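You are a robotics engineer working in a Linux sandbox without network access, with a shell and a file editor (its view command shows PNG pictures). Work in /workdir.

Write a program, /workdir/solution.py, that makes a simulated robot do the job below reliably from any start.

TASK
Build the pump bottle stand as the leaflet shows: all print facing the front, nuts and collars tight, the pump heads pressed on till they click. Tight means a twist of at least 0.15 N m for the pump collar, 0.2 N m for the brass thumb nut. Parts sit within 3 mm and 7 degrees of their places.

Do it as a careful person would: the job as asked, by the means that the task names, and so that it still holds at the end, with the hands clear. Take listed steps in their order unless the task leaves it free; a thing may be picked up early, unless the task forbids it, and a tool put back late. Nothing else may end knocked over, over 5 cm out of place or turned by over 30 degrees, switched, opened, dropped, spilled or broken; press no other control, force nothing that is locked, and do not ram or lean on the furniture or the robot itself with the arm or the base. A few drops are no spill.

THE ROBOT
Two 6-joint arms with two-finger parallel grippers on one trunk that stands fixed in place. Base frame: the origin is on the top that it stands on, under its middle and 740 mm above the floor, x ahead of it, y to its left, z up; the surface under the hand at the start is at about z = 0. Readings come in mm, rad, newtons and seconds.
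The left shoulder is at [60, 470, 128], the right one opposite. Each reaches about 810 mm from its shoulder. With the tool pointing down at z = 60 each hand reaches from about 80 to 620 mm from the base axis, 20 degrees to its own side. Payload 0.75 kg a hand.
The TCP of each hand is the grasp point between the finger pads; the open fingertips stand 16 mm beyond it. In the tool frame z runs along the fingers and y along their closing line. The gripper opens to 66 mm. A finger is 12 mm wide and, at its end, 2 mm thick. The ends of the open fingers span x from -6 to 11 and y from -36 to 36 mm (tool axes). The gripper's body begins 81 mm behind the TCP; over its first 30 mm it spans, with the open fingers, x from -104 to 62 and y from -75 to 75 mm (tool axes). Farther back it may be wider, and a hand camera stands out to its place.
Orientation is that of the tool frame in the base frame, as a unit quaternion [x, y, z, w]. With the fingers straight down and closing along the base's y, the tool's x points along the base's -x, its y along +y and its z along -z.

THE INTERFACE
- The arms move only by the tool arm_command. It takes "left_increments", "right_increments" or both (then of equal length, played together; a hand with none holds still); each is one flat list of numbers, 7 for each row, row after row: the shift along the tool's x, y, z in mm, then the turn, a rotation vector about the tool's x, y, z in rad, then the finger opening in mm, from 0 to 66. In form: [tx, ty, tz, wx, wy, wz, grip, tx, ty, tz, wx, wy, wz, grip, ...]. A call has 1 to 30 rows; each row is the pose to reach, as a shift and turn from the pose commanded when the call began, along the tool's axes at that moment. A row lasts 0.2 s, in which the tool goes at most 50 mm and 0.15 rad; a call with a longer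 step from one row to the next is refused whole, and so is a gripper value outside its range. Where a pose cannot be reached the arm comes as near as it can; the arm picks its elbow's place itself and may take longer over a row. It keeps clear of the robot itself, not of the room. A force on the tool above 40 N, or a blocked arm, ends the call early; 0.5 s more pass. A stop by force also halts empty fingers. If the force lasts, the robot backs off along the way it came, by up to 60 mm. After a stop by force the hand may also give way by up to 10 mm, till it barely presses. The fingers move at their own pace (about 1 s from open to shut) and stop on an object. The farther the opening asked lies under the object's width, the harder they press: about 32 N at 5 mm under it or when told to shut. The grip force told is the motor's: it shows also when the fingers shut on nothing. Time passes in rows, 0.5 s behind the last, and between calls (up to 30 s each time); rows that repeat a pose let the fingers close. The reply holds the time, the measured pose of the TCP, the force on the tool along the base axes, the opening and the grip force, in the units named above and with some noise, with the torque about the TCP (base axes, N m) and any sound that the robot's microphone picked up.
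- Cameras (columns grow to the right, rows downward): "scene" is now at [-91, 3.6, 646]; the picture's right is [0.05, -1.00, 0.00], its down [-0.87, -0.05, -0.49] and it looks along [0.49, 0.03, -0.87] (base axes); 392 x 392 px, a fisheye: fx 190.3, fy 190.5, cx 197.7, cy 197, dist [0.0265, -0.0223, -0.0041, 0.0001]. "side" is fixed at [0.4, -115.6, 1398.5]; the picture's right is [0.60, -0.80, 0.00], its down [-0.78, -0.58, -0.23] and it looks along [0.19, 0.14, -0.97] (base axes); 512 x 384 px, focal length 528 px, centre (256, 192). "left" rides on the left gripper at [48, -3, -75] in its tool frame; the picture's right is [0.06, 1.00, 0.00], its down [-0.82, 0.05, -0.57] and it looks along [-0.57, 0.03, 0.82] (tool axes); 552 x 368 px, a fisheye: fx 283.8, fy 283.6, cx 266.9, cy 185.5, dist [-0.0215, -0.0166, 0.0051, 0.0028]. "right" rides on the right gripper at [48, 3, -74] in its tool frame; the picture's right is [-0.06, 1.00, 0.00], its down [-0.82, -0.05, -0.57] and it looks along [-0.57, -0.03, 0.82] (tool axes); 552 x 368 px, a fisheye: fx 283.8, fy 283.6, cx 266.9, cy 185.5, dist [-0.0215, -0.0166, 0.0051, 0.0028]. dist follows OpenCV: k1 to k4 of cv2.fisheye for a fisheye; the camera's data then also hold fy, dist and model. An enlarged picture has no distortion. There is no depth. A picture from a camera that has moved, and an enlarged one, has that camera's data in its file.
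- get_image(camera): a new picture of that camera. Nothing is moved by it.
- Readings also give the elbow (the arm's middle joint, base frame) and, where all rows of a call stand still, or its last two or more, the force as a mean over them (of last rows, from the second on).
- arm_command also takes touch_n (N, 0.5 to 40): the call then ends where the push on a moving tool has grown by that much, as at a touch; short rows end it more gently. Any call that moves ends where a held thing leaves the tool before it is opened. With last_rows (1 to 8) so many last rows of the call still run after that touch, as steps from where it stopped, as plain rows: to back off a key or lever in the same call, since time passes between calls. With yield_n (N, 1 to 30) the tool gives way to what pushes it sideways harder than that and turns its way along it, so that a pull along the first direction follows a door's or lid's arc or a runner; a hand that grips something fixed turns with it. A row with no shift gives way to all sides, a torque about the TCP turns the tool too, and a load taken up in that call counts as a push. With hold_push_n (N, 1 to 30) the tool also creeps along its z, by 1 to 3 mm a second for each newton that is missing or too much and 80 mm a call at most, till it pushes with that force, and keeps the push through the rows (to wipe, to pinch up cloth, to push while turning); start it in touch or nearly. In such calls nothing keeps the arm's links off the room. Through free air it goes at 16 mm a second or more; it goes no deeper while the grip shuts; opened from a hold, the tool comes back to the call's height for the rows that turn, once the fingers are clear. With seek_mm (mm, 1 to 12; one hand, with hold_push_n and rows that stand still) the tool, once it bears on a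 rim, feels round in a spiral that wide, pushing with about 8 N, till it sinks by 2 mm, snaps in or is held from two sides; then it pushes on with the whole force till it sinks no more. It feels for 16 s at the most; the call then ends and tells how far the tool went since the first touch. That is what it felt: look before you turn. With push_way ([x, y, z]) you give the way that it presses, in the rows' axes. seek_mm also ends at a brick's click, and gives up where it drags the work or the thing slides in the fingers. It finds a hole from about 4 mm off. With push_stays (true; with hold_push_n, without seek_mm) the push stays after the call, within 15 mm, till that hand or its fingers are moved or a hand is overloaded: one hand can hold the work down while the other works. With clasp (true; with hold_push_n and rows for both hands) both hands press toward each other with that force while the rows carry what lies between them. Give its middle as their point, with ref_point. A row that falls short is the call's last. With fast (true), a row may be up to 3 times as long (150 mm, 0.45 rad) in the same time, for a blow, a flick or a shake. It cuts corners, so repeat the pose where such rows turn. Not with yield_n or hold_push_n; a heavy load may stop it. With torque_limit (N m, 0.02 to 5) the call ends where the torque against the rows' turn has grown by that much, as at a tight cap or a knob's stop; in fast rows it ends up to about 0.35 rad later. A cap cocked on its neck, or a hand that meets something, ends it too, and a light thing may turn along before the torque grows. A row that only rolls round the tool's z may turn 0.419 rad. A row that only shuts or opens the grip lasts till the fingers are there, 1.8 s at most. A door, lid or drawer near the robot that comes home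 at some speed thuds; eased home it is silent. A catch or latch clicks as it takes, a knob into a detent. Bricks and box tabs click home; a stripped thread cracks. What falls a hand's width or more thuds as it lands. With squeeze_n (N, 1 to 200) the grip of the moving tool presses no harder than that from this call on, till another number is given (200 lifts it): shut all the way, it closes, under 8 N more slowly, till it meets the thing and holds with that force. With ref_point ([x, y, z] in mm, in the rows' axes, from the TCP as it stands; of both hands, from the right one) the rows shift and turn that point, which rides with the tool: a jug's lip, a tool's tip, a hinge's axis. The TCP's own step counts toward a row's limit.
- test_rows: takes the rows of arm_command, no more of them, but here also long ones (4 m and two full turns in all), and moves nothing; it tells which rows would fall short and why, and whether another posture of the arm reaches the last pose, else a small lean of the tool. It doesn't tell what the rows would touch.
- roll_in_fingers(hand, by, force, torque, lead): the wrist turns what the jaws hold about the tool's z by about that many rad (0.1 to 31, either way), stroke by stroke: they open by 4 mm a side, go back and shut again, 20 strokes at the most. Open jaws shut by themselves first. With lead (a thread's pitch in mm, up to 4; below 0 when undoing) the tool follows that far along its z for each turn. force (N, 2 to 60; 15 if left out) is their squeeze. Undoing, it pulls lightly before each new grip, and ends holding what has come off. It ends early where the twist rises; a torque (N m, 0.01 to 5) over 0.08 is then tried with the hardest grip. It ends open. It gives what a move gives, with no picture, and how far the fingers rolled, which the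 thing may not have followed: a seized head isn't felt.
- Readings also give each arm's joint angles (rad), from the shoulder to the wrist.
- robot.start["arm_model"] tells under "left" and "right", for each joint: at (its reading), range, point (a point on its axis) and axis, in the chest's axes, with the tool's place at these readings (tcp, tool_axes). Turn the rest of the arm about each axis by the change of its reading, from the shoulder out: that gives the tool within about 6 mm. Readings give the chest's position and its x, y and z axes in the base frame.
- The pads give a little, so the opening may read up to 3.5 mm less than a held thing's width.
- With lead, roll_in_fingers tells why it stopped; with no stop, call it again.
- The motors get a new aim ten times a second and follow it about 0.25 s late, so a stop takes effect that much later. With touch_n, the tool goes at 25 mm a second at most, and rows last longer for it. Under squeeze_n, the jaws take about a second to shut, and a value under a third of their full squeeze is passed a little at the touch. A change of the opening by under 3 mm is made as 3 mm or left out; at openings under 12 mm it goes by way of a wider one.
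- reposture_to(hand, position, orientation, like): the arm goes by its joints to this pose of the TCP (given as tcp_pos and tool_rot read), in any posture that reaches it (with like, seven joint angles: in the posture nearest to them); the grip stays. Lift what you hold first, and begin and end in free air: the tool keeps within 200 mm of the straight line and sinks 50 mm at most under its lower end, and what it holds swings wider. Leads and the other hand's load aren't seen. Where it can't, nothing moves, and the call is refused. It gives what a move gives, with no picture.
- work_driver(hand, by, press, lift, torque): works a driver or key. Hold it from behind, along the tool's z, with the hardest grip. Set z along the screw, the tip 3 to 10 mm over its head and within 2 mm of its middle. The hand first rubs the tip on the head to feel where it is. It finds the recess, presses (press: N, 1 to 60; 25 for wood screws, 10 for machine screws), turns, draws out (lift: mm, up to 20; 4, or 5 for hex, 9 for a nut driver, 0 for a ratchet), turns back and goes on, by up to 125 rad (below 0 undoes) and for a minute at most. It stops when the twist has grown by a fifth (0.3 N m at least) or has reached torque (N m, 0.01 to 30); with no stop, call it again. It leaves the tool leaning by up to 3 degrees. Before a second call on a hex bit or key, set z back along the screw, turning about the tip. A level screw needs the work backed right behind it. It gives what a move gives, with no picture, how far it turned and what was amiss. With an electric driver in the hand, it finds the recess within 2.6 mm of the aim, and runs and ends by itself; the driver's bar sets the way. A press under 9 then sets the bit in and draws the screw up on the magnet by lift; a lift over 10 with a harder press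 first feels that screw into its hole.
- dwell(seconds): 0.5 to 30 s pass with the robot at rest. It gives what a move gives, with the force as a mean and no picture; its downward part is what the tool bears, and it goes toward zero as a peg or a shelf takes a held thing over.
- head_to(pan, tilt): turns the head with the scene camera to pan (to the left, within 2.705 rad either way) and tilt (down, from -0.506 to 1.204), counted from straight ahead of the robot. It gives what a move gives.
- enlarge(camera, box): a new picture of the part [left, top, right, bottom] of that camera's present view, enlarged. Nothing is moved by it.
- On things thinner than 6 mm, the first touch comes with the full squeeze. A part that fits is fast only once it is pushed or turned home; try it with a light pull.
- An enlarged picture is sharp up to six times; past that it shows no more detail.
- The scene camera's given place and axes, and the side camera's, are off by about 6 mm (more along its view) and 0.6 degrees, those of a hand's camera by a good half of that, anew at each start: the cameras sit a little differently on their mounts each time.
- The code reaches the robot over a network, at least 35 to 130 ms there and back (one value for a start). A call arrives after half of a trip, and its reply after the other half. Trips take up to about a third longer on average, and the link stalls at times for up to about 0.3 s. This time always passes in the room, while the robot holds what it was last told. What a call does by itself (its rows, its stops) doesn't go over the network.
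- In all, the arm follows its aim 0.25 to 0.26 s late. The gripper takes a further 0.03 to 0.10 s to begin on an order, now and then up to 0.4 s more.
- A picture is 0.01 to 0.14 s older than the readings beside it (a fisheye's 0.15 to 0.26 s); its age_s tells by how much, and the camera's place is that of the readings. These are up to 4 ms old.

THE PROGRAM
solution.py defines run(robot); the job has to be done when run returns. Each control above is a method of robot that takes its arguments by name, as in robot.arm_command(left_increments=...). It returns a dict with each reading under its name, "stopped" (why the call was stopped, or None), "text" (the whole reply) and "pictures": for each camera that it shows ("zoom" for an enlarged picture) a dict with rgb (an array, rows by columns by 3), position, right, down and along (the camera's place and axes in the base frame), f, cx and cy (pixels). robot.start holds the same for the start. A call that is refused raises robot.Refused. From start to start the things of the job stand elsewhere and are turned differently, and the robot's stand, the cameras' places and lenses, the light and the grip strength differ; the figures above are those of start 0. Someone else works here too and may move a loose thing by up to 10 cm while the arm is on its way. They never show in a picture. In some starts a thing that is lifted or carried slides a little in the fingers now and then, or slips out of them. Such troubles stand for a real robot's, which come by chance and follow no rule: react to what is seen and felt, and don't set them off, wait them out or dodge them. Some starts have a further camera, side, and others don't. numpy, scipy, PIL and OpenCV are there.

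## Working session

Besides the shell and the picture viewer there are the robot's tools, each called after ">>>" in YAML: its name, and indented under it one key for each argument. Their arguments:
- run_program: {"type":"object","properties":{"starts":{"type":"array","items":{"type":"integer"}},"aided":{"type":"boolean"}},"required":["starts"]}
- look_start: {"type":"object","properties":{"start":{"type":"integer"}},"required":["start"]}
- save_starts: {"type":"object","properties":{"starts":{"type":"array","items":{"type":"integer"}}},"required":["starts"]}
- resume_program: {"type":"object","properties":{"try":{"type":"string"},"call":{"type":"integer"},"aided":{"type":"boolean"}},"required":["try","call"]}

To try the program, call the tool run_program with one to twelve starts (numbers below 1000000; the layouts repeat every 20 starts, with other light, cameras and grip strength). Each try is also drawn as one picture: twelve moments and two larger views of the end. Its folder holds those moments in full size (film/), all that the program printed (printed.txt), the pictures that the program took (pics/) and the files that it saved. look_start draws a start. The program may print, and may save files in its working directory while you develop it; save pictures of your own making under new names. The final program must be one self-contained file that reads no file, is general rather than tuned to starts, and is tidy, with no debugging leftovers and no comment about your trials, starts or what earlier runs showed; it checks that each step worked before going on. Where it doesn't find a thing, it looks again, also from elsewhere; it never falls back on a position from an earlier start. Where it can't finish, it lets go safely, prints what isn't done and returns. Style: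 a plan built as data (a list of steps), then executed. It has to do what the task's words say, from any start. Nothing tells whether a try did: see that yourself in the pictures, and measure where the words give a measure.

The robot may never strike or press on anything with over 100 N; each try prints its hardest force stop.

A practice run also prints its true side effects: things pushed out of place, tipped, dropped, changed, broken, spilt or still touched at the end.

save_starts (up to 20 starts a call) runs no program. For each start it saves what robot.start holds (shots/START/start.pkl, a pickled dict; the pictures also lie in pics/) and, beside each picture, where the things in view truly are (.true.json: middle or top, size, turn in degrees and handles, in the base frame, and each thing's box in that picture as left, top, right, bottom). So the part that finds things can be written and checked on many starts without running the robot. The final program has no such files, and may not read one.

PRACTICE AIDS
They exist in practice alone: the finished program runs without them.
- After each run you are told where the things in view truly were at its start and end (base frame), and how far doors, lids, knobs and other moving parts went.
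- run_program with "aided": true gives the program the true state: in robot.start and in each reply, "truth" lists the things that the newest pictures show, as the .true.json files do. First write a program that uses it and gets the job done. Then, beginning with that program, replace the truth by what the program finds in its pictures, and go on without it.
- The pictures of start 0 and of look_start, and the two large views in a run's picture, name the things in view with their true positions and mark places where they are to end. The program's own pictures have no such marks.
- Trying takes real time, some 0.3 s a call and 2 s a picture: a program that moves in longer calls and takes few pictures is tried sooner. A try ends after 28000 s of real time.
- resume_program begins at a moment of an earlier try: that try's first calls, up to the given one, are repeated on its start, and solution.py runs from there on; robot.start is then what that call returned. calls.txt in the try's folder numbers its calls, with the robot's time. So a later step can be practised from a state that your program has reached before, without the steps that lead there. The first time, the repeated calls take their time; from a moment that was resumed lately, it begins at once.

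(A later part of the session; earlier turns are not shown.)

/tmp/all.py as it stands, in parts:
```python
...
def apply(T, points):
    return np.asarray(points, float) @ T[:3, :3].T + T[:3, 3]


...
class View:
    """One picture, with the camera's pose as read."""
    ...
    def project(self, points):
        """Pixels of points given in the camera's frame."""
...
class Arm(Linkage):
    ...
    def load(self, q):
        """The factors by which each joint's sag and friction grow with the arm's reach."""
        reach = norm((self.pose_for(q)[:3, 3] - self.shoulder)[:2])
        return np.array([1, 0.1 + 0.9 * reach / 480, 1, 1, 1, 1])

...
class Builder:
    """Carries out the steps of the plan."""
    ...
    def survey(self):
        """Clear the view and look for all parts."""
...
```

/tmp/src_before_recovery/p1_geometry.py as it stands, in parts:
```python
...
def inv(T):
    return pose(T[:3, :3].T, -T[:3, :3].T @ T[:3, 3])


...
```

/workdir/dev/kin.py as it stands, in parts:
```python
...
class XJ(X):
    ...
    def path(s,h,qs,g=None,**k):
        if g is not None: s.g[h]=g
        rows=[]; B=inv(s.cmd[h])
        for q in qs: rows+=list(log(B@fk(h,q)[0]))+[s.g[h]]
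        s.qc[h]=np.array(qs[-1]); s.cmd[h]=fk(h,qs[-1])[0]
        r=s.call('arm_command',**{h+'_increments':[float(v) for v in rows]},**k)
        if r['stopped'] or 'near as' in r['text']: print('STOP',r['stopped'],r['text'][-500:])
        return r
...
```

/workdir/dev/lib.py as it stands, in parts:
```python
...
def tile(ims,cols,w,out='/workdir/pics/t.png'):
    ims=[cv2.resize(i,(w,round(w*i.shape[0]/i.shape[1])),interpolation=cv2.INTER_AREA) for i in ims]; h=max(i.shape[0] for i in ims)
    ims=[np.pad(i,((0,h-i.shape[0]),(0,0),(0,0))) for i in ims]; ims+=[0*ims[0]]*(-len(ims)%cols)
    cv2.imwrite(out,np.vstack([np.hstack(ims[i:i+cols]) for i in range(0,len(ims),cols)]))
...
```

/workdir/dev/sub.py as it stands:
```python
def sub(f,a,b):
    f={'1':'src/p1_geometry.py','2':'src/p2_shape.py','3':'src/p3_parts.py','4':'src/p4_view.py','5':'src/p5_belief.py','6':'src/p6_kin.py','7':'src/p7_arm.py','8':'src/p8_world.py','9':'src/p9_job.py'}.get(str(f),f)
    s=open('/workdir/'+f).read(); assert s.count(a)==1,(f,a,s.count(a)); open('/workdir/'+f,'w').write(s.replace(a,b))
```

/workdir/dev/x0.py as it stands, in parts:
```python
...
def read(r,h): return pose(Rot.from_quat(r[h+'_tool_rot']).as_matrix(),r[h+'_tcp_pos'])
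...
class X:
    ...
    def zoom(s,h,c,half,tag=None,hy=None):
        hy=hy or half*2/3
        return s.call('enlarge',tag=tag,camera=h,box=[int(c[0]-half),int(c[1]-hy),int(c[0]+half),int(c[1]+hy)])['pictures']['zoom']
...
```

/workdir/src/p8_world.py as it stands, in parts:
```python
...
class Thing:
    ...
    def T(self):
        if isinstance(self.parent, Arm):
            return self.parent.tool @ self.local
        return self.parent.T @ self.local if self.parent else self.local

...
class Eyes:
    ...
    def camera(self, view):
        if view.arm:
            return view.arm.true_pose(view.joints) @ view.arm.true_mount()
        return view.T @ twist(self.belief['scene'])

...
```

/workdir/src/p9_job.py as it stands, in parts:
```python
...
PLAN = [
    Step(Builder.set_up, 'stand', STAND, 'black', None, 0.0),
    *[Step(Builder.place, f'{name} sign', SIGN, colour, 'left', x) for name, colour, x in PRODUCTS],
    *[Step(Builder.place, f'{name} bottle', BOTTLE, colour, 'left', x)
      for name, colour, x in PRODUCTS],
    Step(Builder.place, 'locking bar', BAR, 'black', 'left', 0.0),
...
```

View /workdir/pics/t.png

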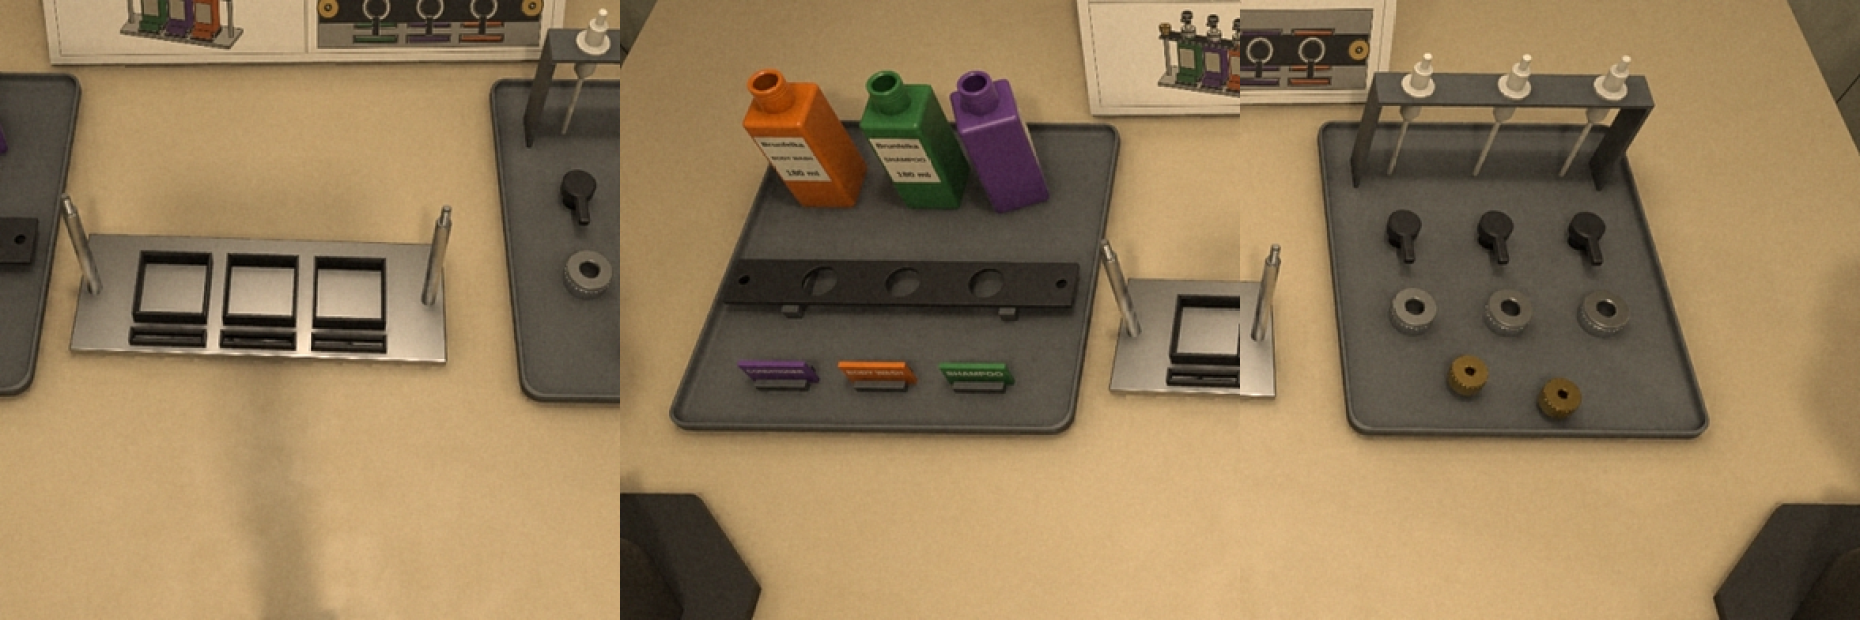

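>>> save_starts:
  starts: [300,301,302,303,304,305,306,307,308,309,310,311,312,313,314,315,316,317,318,319]

```text
shots/300: start.pkl, pics/000_scene.true.json, pics/000_right.true.json, pics/000_left.true.json, pics/000_side.true.json
shots/301: start.pkl, pics/000_scene.true.json, pics/000_right.true.json, pics/000_left.true.json, pics/000_side.true.json
shots/302: start.pkl, pics/000_scene.true.json, pics/000_right.true.json, pics/000_left.true.json, pics/000_side.true.json
shots/303: start.pkl, pics/000_scene.true.json, pics/000_right.true.json, pics/000_left.true.json, pics/000_side.true.json
shots/304: start.pkl, pics/000_scene.true.json, pics/000_right.true.json, pics/000_left.true.json, pics/000_side.true.json
shots/305: start.pkl, pics/000_scene.true.json, pics/000_right.true.json, pics/000_left.true.json, pics/000_side.true.json
shots/306: start.pkl, pics/000_scene.true.json, pics/000_right.true.json, pics/000_left.true.json, pics/000_side.true.json
shots/307: start.pkl, pics/000_scene.true.json, pics/000_right.true.json, pics/000_left.true.json, pics/000_side.true.json
shots/308: start.pkl, pics/000_scene.true.json, pics/000_right.true.json, pics/000_left.true.json, pics/000_side.true.json
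shots/309: start.pkl, pics/000_scene.true.json, pics/000_right.true.json, pics/000_left.true.json, pics/000_side.true.json
shots/310: start.pkl, pics/000_scene.true.json, pics/000_right.true.json, pics/000_left.true.json, pics/000_side.true.json
shots/311: start.pkl, pics/000_scene.true.json, pics/000_right.true.json, pics/000_left.true.json, pics/000_side.true.json
shots/312: start.pkl, pics/000_scene.true.json, pics/000_right.true.json, pics/000_left.true.json, pics/000_side.true.json
shots/313: start.pkl, pics/000_scene.true.json, pics/000_right.true.json, pics/000_left.true.json, pics/000_side.true.json
shots/314: start.pkl, pics/000_scene.true.json, pics/000_right.true.json, pics/000_left.true.json, pics/000_side.true.json
shots/315: start.pkl, pics/000_scene.true.json, pics/000_right.true.json, pics/000_left.true.json, pics/000_side.true.json
shots/316: start.pkl, pics/000_scene.true.json, pics/000_right.true.json, pics/000_left.true.json, pics/000_side.true.json
shots/317: start.pkl, pics/000_scene.true.json, pics/000_right.true.json, pics/000_left.true.json, pics/000_side.true.json
shots/318: start.pkl, pics/000_scene.true.json, pics/000_right.true.json, pics/000_left.true.json, pics/000_side.true.json
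shots/319: start.pkl, pics/000_scene.true.json, pics/000_right.true.json, pics/000_left.true.json, pics/000_side.true.json
```

>>> save_starts:
  starts: [320,321,322,323,324,325,326,327,328,329,330,331,332,333,334,335,336,337,338,339]

```text
shots/320: start.pkl, pics/000_scene.true.json, pics/000_right.true.json, pics/000_left.true.json, pics/000_side.true.json
shots/321: start.pkl, pics/000_scene.true.json, pics/000_right.true.json, pics/000_left.true.json, pics/000_side.true.json
shots/322: start.pkl, pics/000_scene.true.json, pics/000_right.true.json, pics/000_left.true.json, pics/000_side.true.json
shots/323: start.pkl, pics/000_scene.true.json, pics/000_right.true.json, pics/000_left.true.json, pics/000_side.true.json
shots/324: start.pkl, pics/000_scene.true.json, pics/000_right.true.json, pics/000_left.true.json, pics/000_side.true.json
shots/325: start.pkl, pics/000_scene.true.json, pics/000_right.true.json, pics/000_left.true.json, pics/000_side.true.json
shots/326: start.pkl, pics/000_scene.true.json, pics/000_right.true.json, pics/000_left.true.json, pics/000_side.true.json
shots/327: start.pkl, pics/000_scene.true.json, pics/000_right.true.json, pics/000_left.true.json, pics/000_side.true.json
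shots/328: start.pkl, pics/000_scene.true.json, pics/000_right.true.json, pics/000_left.true.json, pics/000_side.true.json
shots/329: start.pkl, pics/000_scene.true.json, pics/000_right.true.json, pics/000_left.true.json, pics/000_side.true.json
shots/330: start.pkl, pics/000_scene.true.json, pics/000_right.true.json, pics/000_left.true.json, pics/000_side.true.json
shots/331: start.pkl, pics/000_scene.true.json, pics/000_right.true.json, pics/000_left.true.json, pics/000_side.true.json
shots/332: start.pkl, pics/000_scene.true.json, pics/000_right.true.json, pics/000_left.true.json, pics/000_side.true.json
shots/333: start.pkl, pics/000_scene.true.json, pics/000_right.true.json, pics/000_left.true.json, pics/000_side.true.json
shots/334: start.pkl, pics/000_scene.true.json, pics/000_right.true.json, pics/000_left.true.json, pics/000_side.true.json
shots/335: start.pkl, pics/000_scene.true.json, pics/000_right.true.json, pics/000_left.true.json, pics/000_side.true.json
shots/336: start.pkl, pics/000_scene.true.json, pics/000_right.true.json, pics/000_left.true.json, pics/000_side.true.json
shots/337: start.pkl, pics/000_scene.true.json, pics/000_right.true.json, pics/000_left.true.json, pics/000_side.true.json
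shots/338: start.pkl, pics/000_scene.true.json, pics/000_right.true.json, pics/000_left.true.json, pics/000_side.true.json
shots/339: start.pkl, pics/000_scene.true.json, pics/000_right.true.json, pics/000_left.true.json, pics/000_side.true.json
```

```bash
cd /workdir; python3 -c "
import sys; sys.path.insert(0,'dev')
from lib import *
ims=[cv2.imread(f'shots/{n}/pics/000_scene.png')[60:260,40:360] for n in range(300,340)]
tile(ims,8,230)
"
```

```text
(no output)
```

View /workdir/pics/t.png

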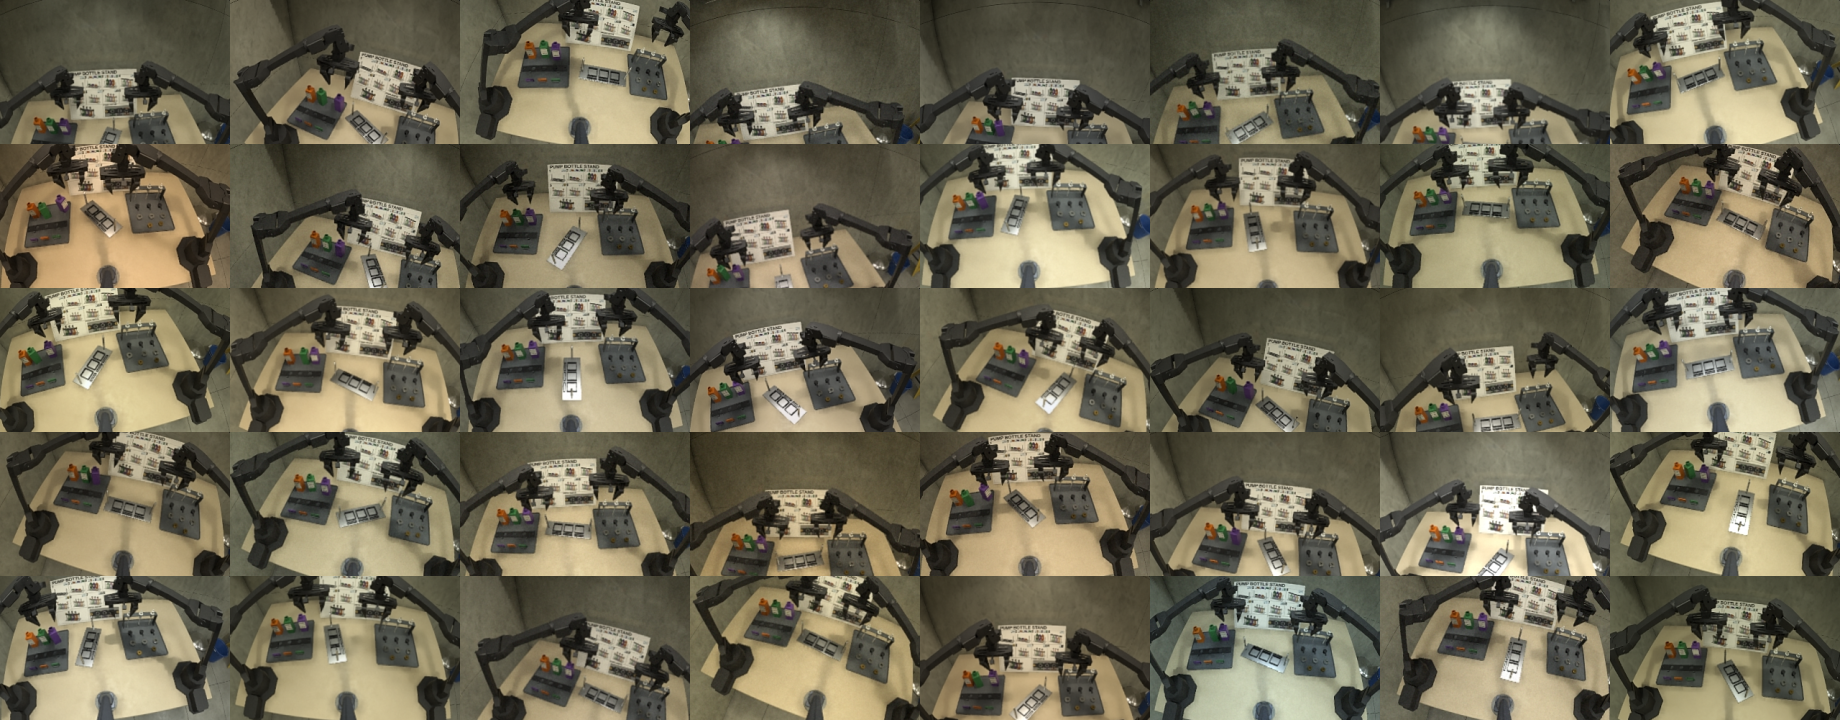

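```bash
cd /workdir; cat > dev/w1.py <<'E'
import sys; sys.path.insert(0,'/workdir/dev')
from lib import *
def grey(rgb,lo=15,hi=50):
    p=cv2.blur(rgb,(3,3)).reshape(-1,3).astype(float)+1; v=p.mean(1); a,b=np.percentile(v,[lo,hi]); p=p[(v>=a)&(v<=b)]
    return np.median(p/p.mean(1,keepdims=True),0)
def table(rgb,lo=70,hi=90): return grey(rgb,lo,hi)
rows_=[]
for r in sorted(glob.glob('runs/047*')+glob.glob('runs/013*')):
    z=sorted(glob.glob(r+'/pics/*zoom.png'))[:3]; ims=[cv2.imread(f)[...,::-1] for f in z]
    sc=cv2.imread(sorted(glob.glob(r+'/pics/*scene.png'))[1])[...,::-1]
    t=table(ims[0],40,80)
    out=[t]+[t/grey(i,5,25) for i in ims]+[t/grey(sc,30,60)]
    rows_.append(np.array(out)[:,[0,2]]/np.array(out)[:,1:2])
    print(r[-8:],rows_[-1].ravel().round(2))
print(np.mean(rows_,0).ravel(),'\n',np.std(rows_,0).ravel().round(3))
E
python3 dev/w1.py
```

```text
start100 [1.07 0.75 1.11 0.85 1.1  0.83 1.1  0.86 1.06 0.98]
start101 [1.06 0.81 1.11 0.83 1.06 0.84 1.1  0.84 1.06 0.97]
start102 [1.09 0.78 1.1  0.83 1.13 0.82 1.09 0.86 1.05 0.98]
start103 [1.07 0.76 1.1  0.82 1.09 0.84 1.1  0.84 1.06 0.97]
start104 [1.07 0.8  1.11 0.83 1.1  0.85 1.09 0.84 1.06 0.98]
start105 [1.07 0.8  1.11 0.82 1.06 0.87 1.1  0.82 1.06 0.97]
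start106 [1.04 0.79 1.11 0.82 1.01 0.89 1.1  0.84 1.06 0.98]
start107 [1.09 0.75 1.1  0.84 1.1  0.82 1.09 0.85 1.06 0.98]
start108 [1.1  0.76 1.11 0.82 1.19 0.77 1.11 0.83 1.06 0.96]
start109 [1.06 0.78 1.11 0.83 1.09 0.83 1.1  0.83 1.05 0.98]
start200 [1.11 0.76 1.11 0.82 1.09 0.84 1.11 0.82 1.06 0.96]
start201 [1.12 0.77 1.11 0.83 1.08 0.85 1.11 0.84 1.05 0.98]
start202 [1.1  0.76 1.1  0.82 1.09 0.84 1.11 0.82 1.05 0.97]
start203 [1.08 0.75 1.1  0.85 1.09 0.86 1.11 0.85 1.05 1.  ]
start204 [1.21 0.7  1.1  0.83 1.07 0.85 1.1  0.84 1.05 0.97]
start205 [1.05 0.79 1.1  0.84 1.1  0.85 1.12 0.84 1.05 1.  ]
start206 [1.01 0.78 1.11 0.82 1.11 0.83 1.12 0.82 1.06 0.96]
start207 [1.11 0.77 1.1  0.84 1.09 0.85 1.11 0.84 1.05 0.98]
start208 [1.12 0.76 1.09 0.84 1.1  0.84 1.11 0.83 1.06 0.97]
start209 [1.04 0.81 1.11 0.84 1.1  0.84 1.12 0.84 1.06 0.99]
[1.08 0.77 1.1  0.83 1.09 0.84 1.1  0.84 1.06 0.98] 
 [0.04 0.03 0.01 0.01 0.03 0.02 0.01 0.01 0.   0.01]
```

```bash
cd /workdir; cat runs/047_start204/pics/006_zoom.json; echo; cat runs/047_start204/pics/005_scene.json; echo; ls runs/013_start100/pics | head -20; python3 -c "
import json
t=json.load(open('shots/304/pics/000_scene.true.json')); print(len(t)); print(t if isinstance(t,dict) else t[:3])" | cut -c1-900; nproc
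```

```text
{"position": [-87.2, 0.1, 649.8], "right": [0.0015, -1.0, 0.0], "down": [-0.8418, -0.0013, -0.5397], "along": [0.5397, 0.0008, -0.8418], "f": 661.7, "cx": 198.4, "cy": 153.5, "age_s": 0.204}
{"position": [-87.2, 0.1, 649.8], "right": [0.0015, -1.0, 0.0], "down": [-0.8418, -0.0013, -0.5398], "along": [0.5398, 0.0008, -0.8418], "f": 190.3, "cx": 197.7, "cy": 197.0, "fy": 190.5, "dist": [0.0265, -0.0223, -0.0041, 0.0001], "model": "fisheye", "age_s": 0.228}
000_left.json
000_left.png
000_right.json
000_right.png
000_scene.json
000_scene.png
000_side.json
000_side.png
005_scene.json
005_scene.png
006_zoom.json
006_zoom.png
007_zoom.json
007_zoom.png
008_zoom.json
008_zoom.png
009_zoom.json
009_zoom.png
010_zoom.json
010_zoom.png
2
{'time_s': 0.0, 'things': [{'name': 'bottle stand', 'centre': [288.0, 33.0, 62.0], 'size': [260.0, 96.0, 124.0], 'yaw': -91.0, 'tilt': 0, 'foot_top_z': [0.0, 124.0], 'box': [165, 258, 238, 293]}, {'name': 'shampoo bottle', 'centre': [425.0, 325.0, 65.0], 'size': [44.0, 44.0, 122.0], 'yaw': -90.0, 'tilt': 0, 'foot_top_z': [4.0, 126.0], 'box': [128, 224, 145, 248]}, {'name': 'shampoo sign', 'centre': [250.0, 255.0, 17.0], 'size': [46.0, 4.0, 26.0], 'yaw': -90.0, 'tilt': 0, 'foot_top_z': [4.0, 30.0], 'box': [136, 276, 150, 281]}, {'name': 'pump body', 'centre': [440.0, -200.0, 72.0], 'size': [24.0, 24.0, 132.0], 'yaw': -90.0, 'tilt': 0, 'foot_top_z': [6.0, 138.0]}, {'name': 'conditioner bottle', 'centre': [426.0, 261.0, 65.0], 'size': [44.0, 44.0, 122.0], 'yaw': 22.0, 'tilt': 0, 'foot_top_z': [4.0, 126.0], 'box': [143, 227, 158, 250]}, {'name': 'conditioner sign', 'centre': [250.0, 395.0, 1
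2
```

```bash
cd /workdir; cat > dev/w1.py <<'E'
import sys; sys.path.insert(0,'/workdir/dev')
from lib import *
def grey(rgb,lo=15,hi=50):
    p=cv2.blur(rgb,(3,3)).reshape(-1,3).astype(float); p=p[p.min(1)>8]; v=p.mean(1); a,b=np.percentile(v,[lo,hi]); p=p[(v>=a)&(v<=b)]
    return np.median(p/p.mean(1,keepdims=True),0)
rows_=[]
for r in sorted(glob.glob('runs/047*')+glob.glob('runs/013*')):
    z=sorted(glob.glob(r+'/pics/*zoom.png'))[:3]; ims=[cv2.imread(f)[...,::-1] for f in z]
    sc=cv2.imread(sorted(glob.glob(r+'/pics/*scene.png'))[1])[...,::-1]
    t=grey(ims[0],40,80)
    out=[t]+[t/grey(sc,0,10),t/grey(sc,0,25),t/grey(sc,5,40)]
    rows_.append(np.array(out)[:,[0,2]]/np.array(out)[:,1:2])
print(np.mean(rows_,0).ravel(),'\n',np.std(rows_,0).ravel().round(3))
for cam in('left','right'):
    rows_=[]
    for s in range(300,340):
        im=cv2.imread(f'shots/{s}/pics/000_{cam}.png')[...,::-1]
        t=grey(im[250:,230:310],40,90)
        out=[t,t/grey(im,0,10),t/grey(im,0,25),t/grey(im,5,40)]
        rows_.append(np.array(out)[:,[0,2]]/np.array(out)[:,1:2])
    print(cam,np.median(rows_,0).ravel(),'\n',(np.diff(np.percentile(rows_,[16,84],axis=0),axis=0)/2).ravel().round(3))
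tile([cv2.imread(f'shots/{s}/pics/000_left.png') for s in range(300,308)],4,400)
E
python3 dev/w1.py
```

```text
[1.09 0.77 1.05 0.94 1.05 0.99 1.06 0.99] 
 [0.04 0.03 0.01 0.01 0.01 0.01 0.   0.01]
left [1.03 0.86 0.96 1.21 0.97 1.13 0.99 1.08] 
 [0.03 0.04 0.02 0.05 0.01 0.03 0.01 0.02]
right [1.02 0.88 0.97 1.17 0.97 1.13 0.98 1.07] 
 [0.03 0.04 0.02 0.04 0.02 0.03 0.02 0.03]
```

View /workdir/pics/t.png

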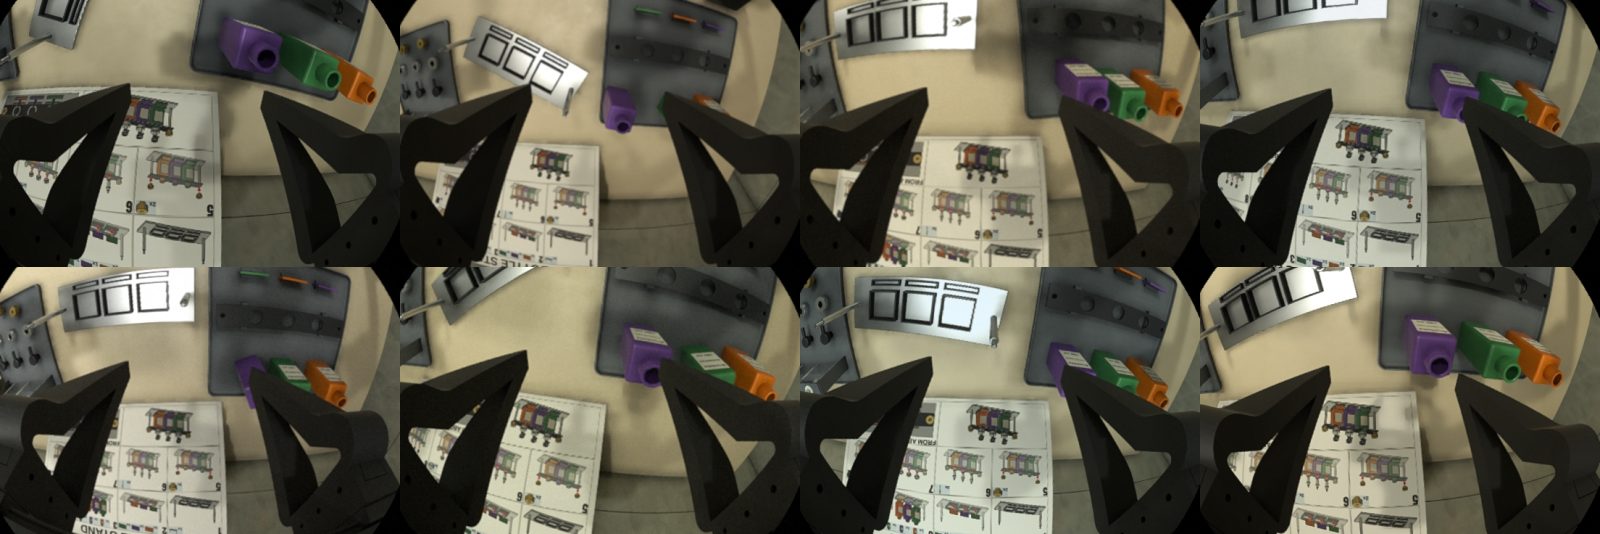

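```bash
cd /workdir; cat > dev/w1.py <<'E'
import sys; sys.path.insert(0,'/workdir/dev')
from lib import *
def grey(rgb):
    p=cv2.blur(rgb,(5,5)).reshape(-1,3).astype(float); p=p[p.min(1)>15]
    return np.median(p/p[:,1:2],0)
for cam in('scene','left','right'):
    R=np.array([grey(cv2.imread(f'shots/{s}/pics/000_{cam}.png')[...,::-1]) for s in range(300,340)]); print(cam,R.mean(0),R.std(0).round(3),R.min(0),R.max(0))
rows_=[]
for r in sorted(glob.glob('runs/047*')+glob.glob('runs/013*')):
    z=cv2.imread(sorted(glob.glob(r+'/pics/*zoom.png'))[0])[...,::-1]
    rows_.append([grey(z)]+[grey(z)/grey(cv2.imread(f)[...,::-1]) for f in sorted(glob.glob(r+'/pics/*scene.png'))[:2]])
print(np.mean(rows_,0),np.std(rows_,0).round(3))
E
python3 dev/w1.py
```

```text
scene [1.03 1.   0.8 ] [0.04 0.   0.03] [0.91 1.   0.71] [1.16 1.   0.89]
left [1.04 1.   0.82] [0.04 0.   0.04] [0.97 1.   0.73] [1.13 1.   0.89]
right [1.03 1.   0.82] [0.04 0.   0.04] [0.94 1.   0.74] [1.12 1.   0.89]
[[1.08 1.   0.78]
 [1.05 1.   0.98]
 [1.05 1.   0.98]] [[0.04 0.   0.03]
 [0.01 0.   0.01]
 [0.   0.   0.01]]
```

```bash
cd /workdir; cat > /tmp/e1.py <<'E'
from sub import sub
sub(4,'''    """One picture, with the camera's pose as read."""

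    BINS = 8

    def __init__(self, picture, arm=None):
        self.arm = arm
        self.rgb = picture['rgb']
''','''    """One picture, with the camera's pose as read and its colour cast."""

    BINS = 8

    def __init__(self, picture, cast, arm=None):
        self.rgb, self.cast, self.arm = picture['rgb'], cast, arm
''')
sub(4,'''            hsv = cv2.cvtColor(cv2.blur(self.rgb, (3, 3)).astype(np.float32), cv2.COLOR_RGB2HSV)
''','''            balanced = (cv2.blur(self.rgb, (3, 3)) / self.cast).astype(np.float32)
            hsv = cv2.cvtColor(balanced, cv2.COLOR_RGB2HSV)
''')
sub(4,'''def camera_pose(picture):''','''def colour_cast(picture):
    """How far a whole picture's colours are off those of the room, as factors."""
    pixels = cv2.blur(picture['rgb'], (5, 5)).reshape(-1, 3)
    pixels = pixels[pixels.min(1) > 15]
    return np.median(pixels / pixels[:, 1:2], axis=0) / ROOM_TINT


def camera_pose(picture):''')
sub(3,'''           'black': ((0, 360), (0, 1), (0, 0.33))}
''','''           'black': ((0, 360), (0, 1), (0, 0.33))}
ROOM_TINT = np.array([1.03, 1.0, 0.81])
''')
sub(8,'''        self.lenses = {name: View(picture) for name, picture in robot.start['pictures'].items()}
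''','''        self.lenses = {name: View(picture, colour_cast(picture))
                       for name, picture in robot.start['pictures'].items()}
''')
sub(8,"return View(reply['pictures']['zoom'], arm)","return View(reply['pictures']['zoom'], lens.cast, arm)")
sub(8,"['pictures'][camera], arm)","['pictures'][camera], lens.cast, arm)")
E
PYTHONPATH=dev python3 /tmp/e1.py
cat > dev/s1.py <<'E'
"""offline survey on saved pictures; python3 dev/s1.py [cast] runs"""
import sys; sys.path.insert(0,'/workdir/dev')
from lib import *
import json,lib
def pic(f,cast=1):
    d=json.load(open(f[:-4]+'.json')); d['rgb']=np.clip(cv2.imread(f)[...,::-1]*np.array(cast),0,255).astype(np.uint8); return d
class Fake:
    Refused=KeyError
    def __init__(s,run,cast=1):
        s.start=dict(pickle.load(open('shots/0/start.pkl','rb')))
        s.start['pictures']={c:pic(f'{run}/pics/000_{c}.png',cast) for c in('scene','left','right')}
        s.scene=pic(sorted(glob.glob(run+'/pics/*scene.png'))[1],cast); s.z=[pic(f,cast) for f in sorted(glob.glob(run+'/pics/*zoom.png'))[:3]]; s.i=-1
    def head_to(s,**k): pass
    def get_image(s,camera): return {'pictures':{'scene':s.scene}}
    def enlarge(s,**k): s.i+=1; return {'pictures':{'zoom':s.z[s.i%3]}}
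def builder(run,cast=1):
    b=Builder(Fake(run,cast),PLAN); b.park=lambda a:None
    for a in b.arms.values(): a.restore_aim=lambda q:None
    return b
RUNS=sorted(glob.glob('runs/047*')+glob.glob('runs/013*'))
if __name__=='__main__':
    H={}
    for run in RUNS[int(sys.argv[1])::2]:
        b=builder(run); t0=time.time(); b.survey(); views=[View(p,b.eyes.lenses['scene'].cast) for p in b.robot.z]
        print(run[-8:],round(time.time()-t0),[p.name for p in b.things if not p.known],flush=True)
        for p in b.parts.values():
            if not p.known: continue
            v=views[0 if p is b.stand else 1 if p.T[1,3]>0 else 2]
            hsv=cv2.cvtColor((cv2.blur(v.rgb,(3,3))/v.cast).astype(np.float32),cv2.COLOR_RGB2HSV); hsv[...,2]/=np.percentile(hsv[...,2],90)
            px=np.round(v.project(apply(inv(b.eyes.camera(v))@p.T,p.kind.core))).astype(int).clip(0,391)
            H.setdefault((p.name.split()[-1],p.colour),[]).append(hsv[px[:,1],px[:,0]])
    for k,v in H.items():
        m=np.array([np.median(x,0) for x in v]); v=np.vstack(v); print(k,'pts 10/90',np.percentile(v,[10,90],axis=0).T.ravel().round(2),'| medians',m.min(0),m.max(0))
E
(python3 dev/s1.py 0 > /tmp/a0 2>&1 & python3 dev/s1.py 1 > /tmp/a1 2>&1; wait); cat /tmp/a0 /tmp/a1
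```

```text
start100 35 ['right thumb nut', 'body wash pump body']
start102 41 ['left thumb nut', 'right thumb nut', 'shampoo pump collar', 'conditioner pump collar', 'body wash pump collar']
start104 37 ['right thumb nut']
start106 32 ['left thumb nut', 'right thumb nut', 'conditioner pump collar', 'body wash pump collar']
start108 34 ['right thumb nut']
start200 34 []
start202 35 []
start204 35 []
start206 36 []
start208 34 []
('stand', 'black') pts 10/90 [39.78 72.03  0.07  0.19  0.11  0.34] | medians [39.91  0.07  0.15] [66.22  0.21  0.24]
('sign', 'green') pts 10/90 [ 53.43 141.73   0.04   0.44   0.22   0.55] | medians [38.28  0.04  0.28] [165.97   0.43   0.56]
('sign', 'purple') pts 10/90 [ 44.73 282.8    0.05   0.44   0.23   0.46] | medians [31.77  0.05  0.27] [281.36   0.42   0.44]
('sign', 'orange') pts 10/90 [ 25.67 122.48   0.04   0.83   0.34   0.88] | medians [25.76  0.03  0.31] [166.66   0.81   0.73]
('bottle', 'green') pts 10/90 [ 95.25 290.     0.08   0.5    0.27   0.57] | medians [85.59  0.05  0.27] [295.27   0.47   0.41]
('bottle', 'purple') pts 10/90 [ 68.1  294.96   0.14   0.49   0.3    0.68] | medians [75.09  0.06  0.32] [295.27   0.48   0.59]
('bottle', 'orange') pts 10/90 [ 26.18 277.46   0.06   0.9    0.27   0.93] | medians [26.56  0.05  0.27] [295.27   0.89   0.71]
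('bar', 'black') pts 10/90 [ 33.71 139.14   0.05   0.13   0.19   0.38] | medians [31.13  0.04  0.2 ] [170.14   0.17   0.37]
('nut', 'brass') pts 10/90 [41.56 54.31  0.13  0.63  0.39  0.91] | medians [41.71  0.05  0.21] [66.48  0.65  0.96]
('body', 'white') pts 10/90 [41.47 59.26  0.05  0.29  0.48  1.06] | medians [28.94  0.02  0.37] [290.63   0.3    1.51]
('collar', 'steel') pts 10/90 [41.15 62.59  0.09  0.29  0.41  0.94] | medians [33.94  0.05  0.33] [66.43  0.3   0.99]
('head', 'black') pts 10/90 [ 37.31 117.87   0.05   0.27   0.2    0.9 ] | medians [31.04  0.05  0.12] [171.4    0.28   1.07]
start101 33 ['right thumb nut']
start103 36 ['right thumb nut', 'conditioner pump collar', 'body wash pump collar']
start105 37 ['left thumb nut', 'right thumb nut', 'conditioner pump body', 'body wash pump body', 'conditioner pump collar', 'body wash pump collar', 'rack']
Traceback (most recent call last):
  File "/workdir/dev/s1.py", line 31, in <module>
    H.setdefault((p.name.split()[-1],p.colour),[]).append(hsv[px[:,1],px[:,0]])
                                                          ~~~^^^^^^^^^^^^^^^^^
IndexError: index 391 is out of bounds for axis 0 with size 384
```

```bash
cd /workdir; cat > /tmp/e1.py <<'E'
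from sub import sub
sub('dev/s1.py',"s.z=[pic(f,cast) for f in sorted(glob.glob(run+'/pics/*zoom.png'))[:3]]","s.z=[p for p in (pic(f,cast) for f in sorted(glob.glob(run+'/pics/*zoom.png'))[:12]) if 600<p['position'][2]<700][:3]")
E
PYTHONPATH=dev python3 /tmp/e1.py; python3 -c "
import sys; sys.path.insert(0,'dev')
from s1 import *
ims=[]
for r in RUNS[:4]: ims+=[p['rgb'][...,::-1] for p in Fake(r).z]
tile(ims,6,300)"; ls -d runs/* | tail -60 | tr '\n' ' '
```

```text
runs/011_start13 runs/012_start3 runs/013_start100 runs/013_start101 runs/013_start102 runs/013_start103 runs/013_start104 runs/013_start105 runs/013_start106 runs/013_start107 runs/013_start108 runs/013_start109 runs/014_start103 runs/015_start103 runs/016_start103 runs/017_start103 runs/018_start103 runs/019_start103 runs/019_start108 runs/020_start103 runs/021_start103 runs/022_start103 runs/022_start105 runs/022_start108 runs/023_start103 runs/023_start108 runs/024_start103 runs/025_start108 runs/026_start108 runs/027_start108 runs/028_start108 runs/029_start108 runs/030_start108 runs/031_start108 runs/032_start108 runs/033_start108 runs/034_start108 runs/035_start108 runs/036_start108 runs/037_start108 runs/038_start108 runs/039_start108 runs/040_start108 runs/041_start108 runs/042_start108 runs/043_start103 runs/043_start108 runs/044_start108 runs/045_start108 runs/046_start108 runs/047_start200 runs/047_start201 runs/047_start202 runs/047_start203 runs/047_start204 runs/047_start205 runs/047_start206 runs/047_start207 runs/047_start208 runs/047_start209 
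```

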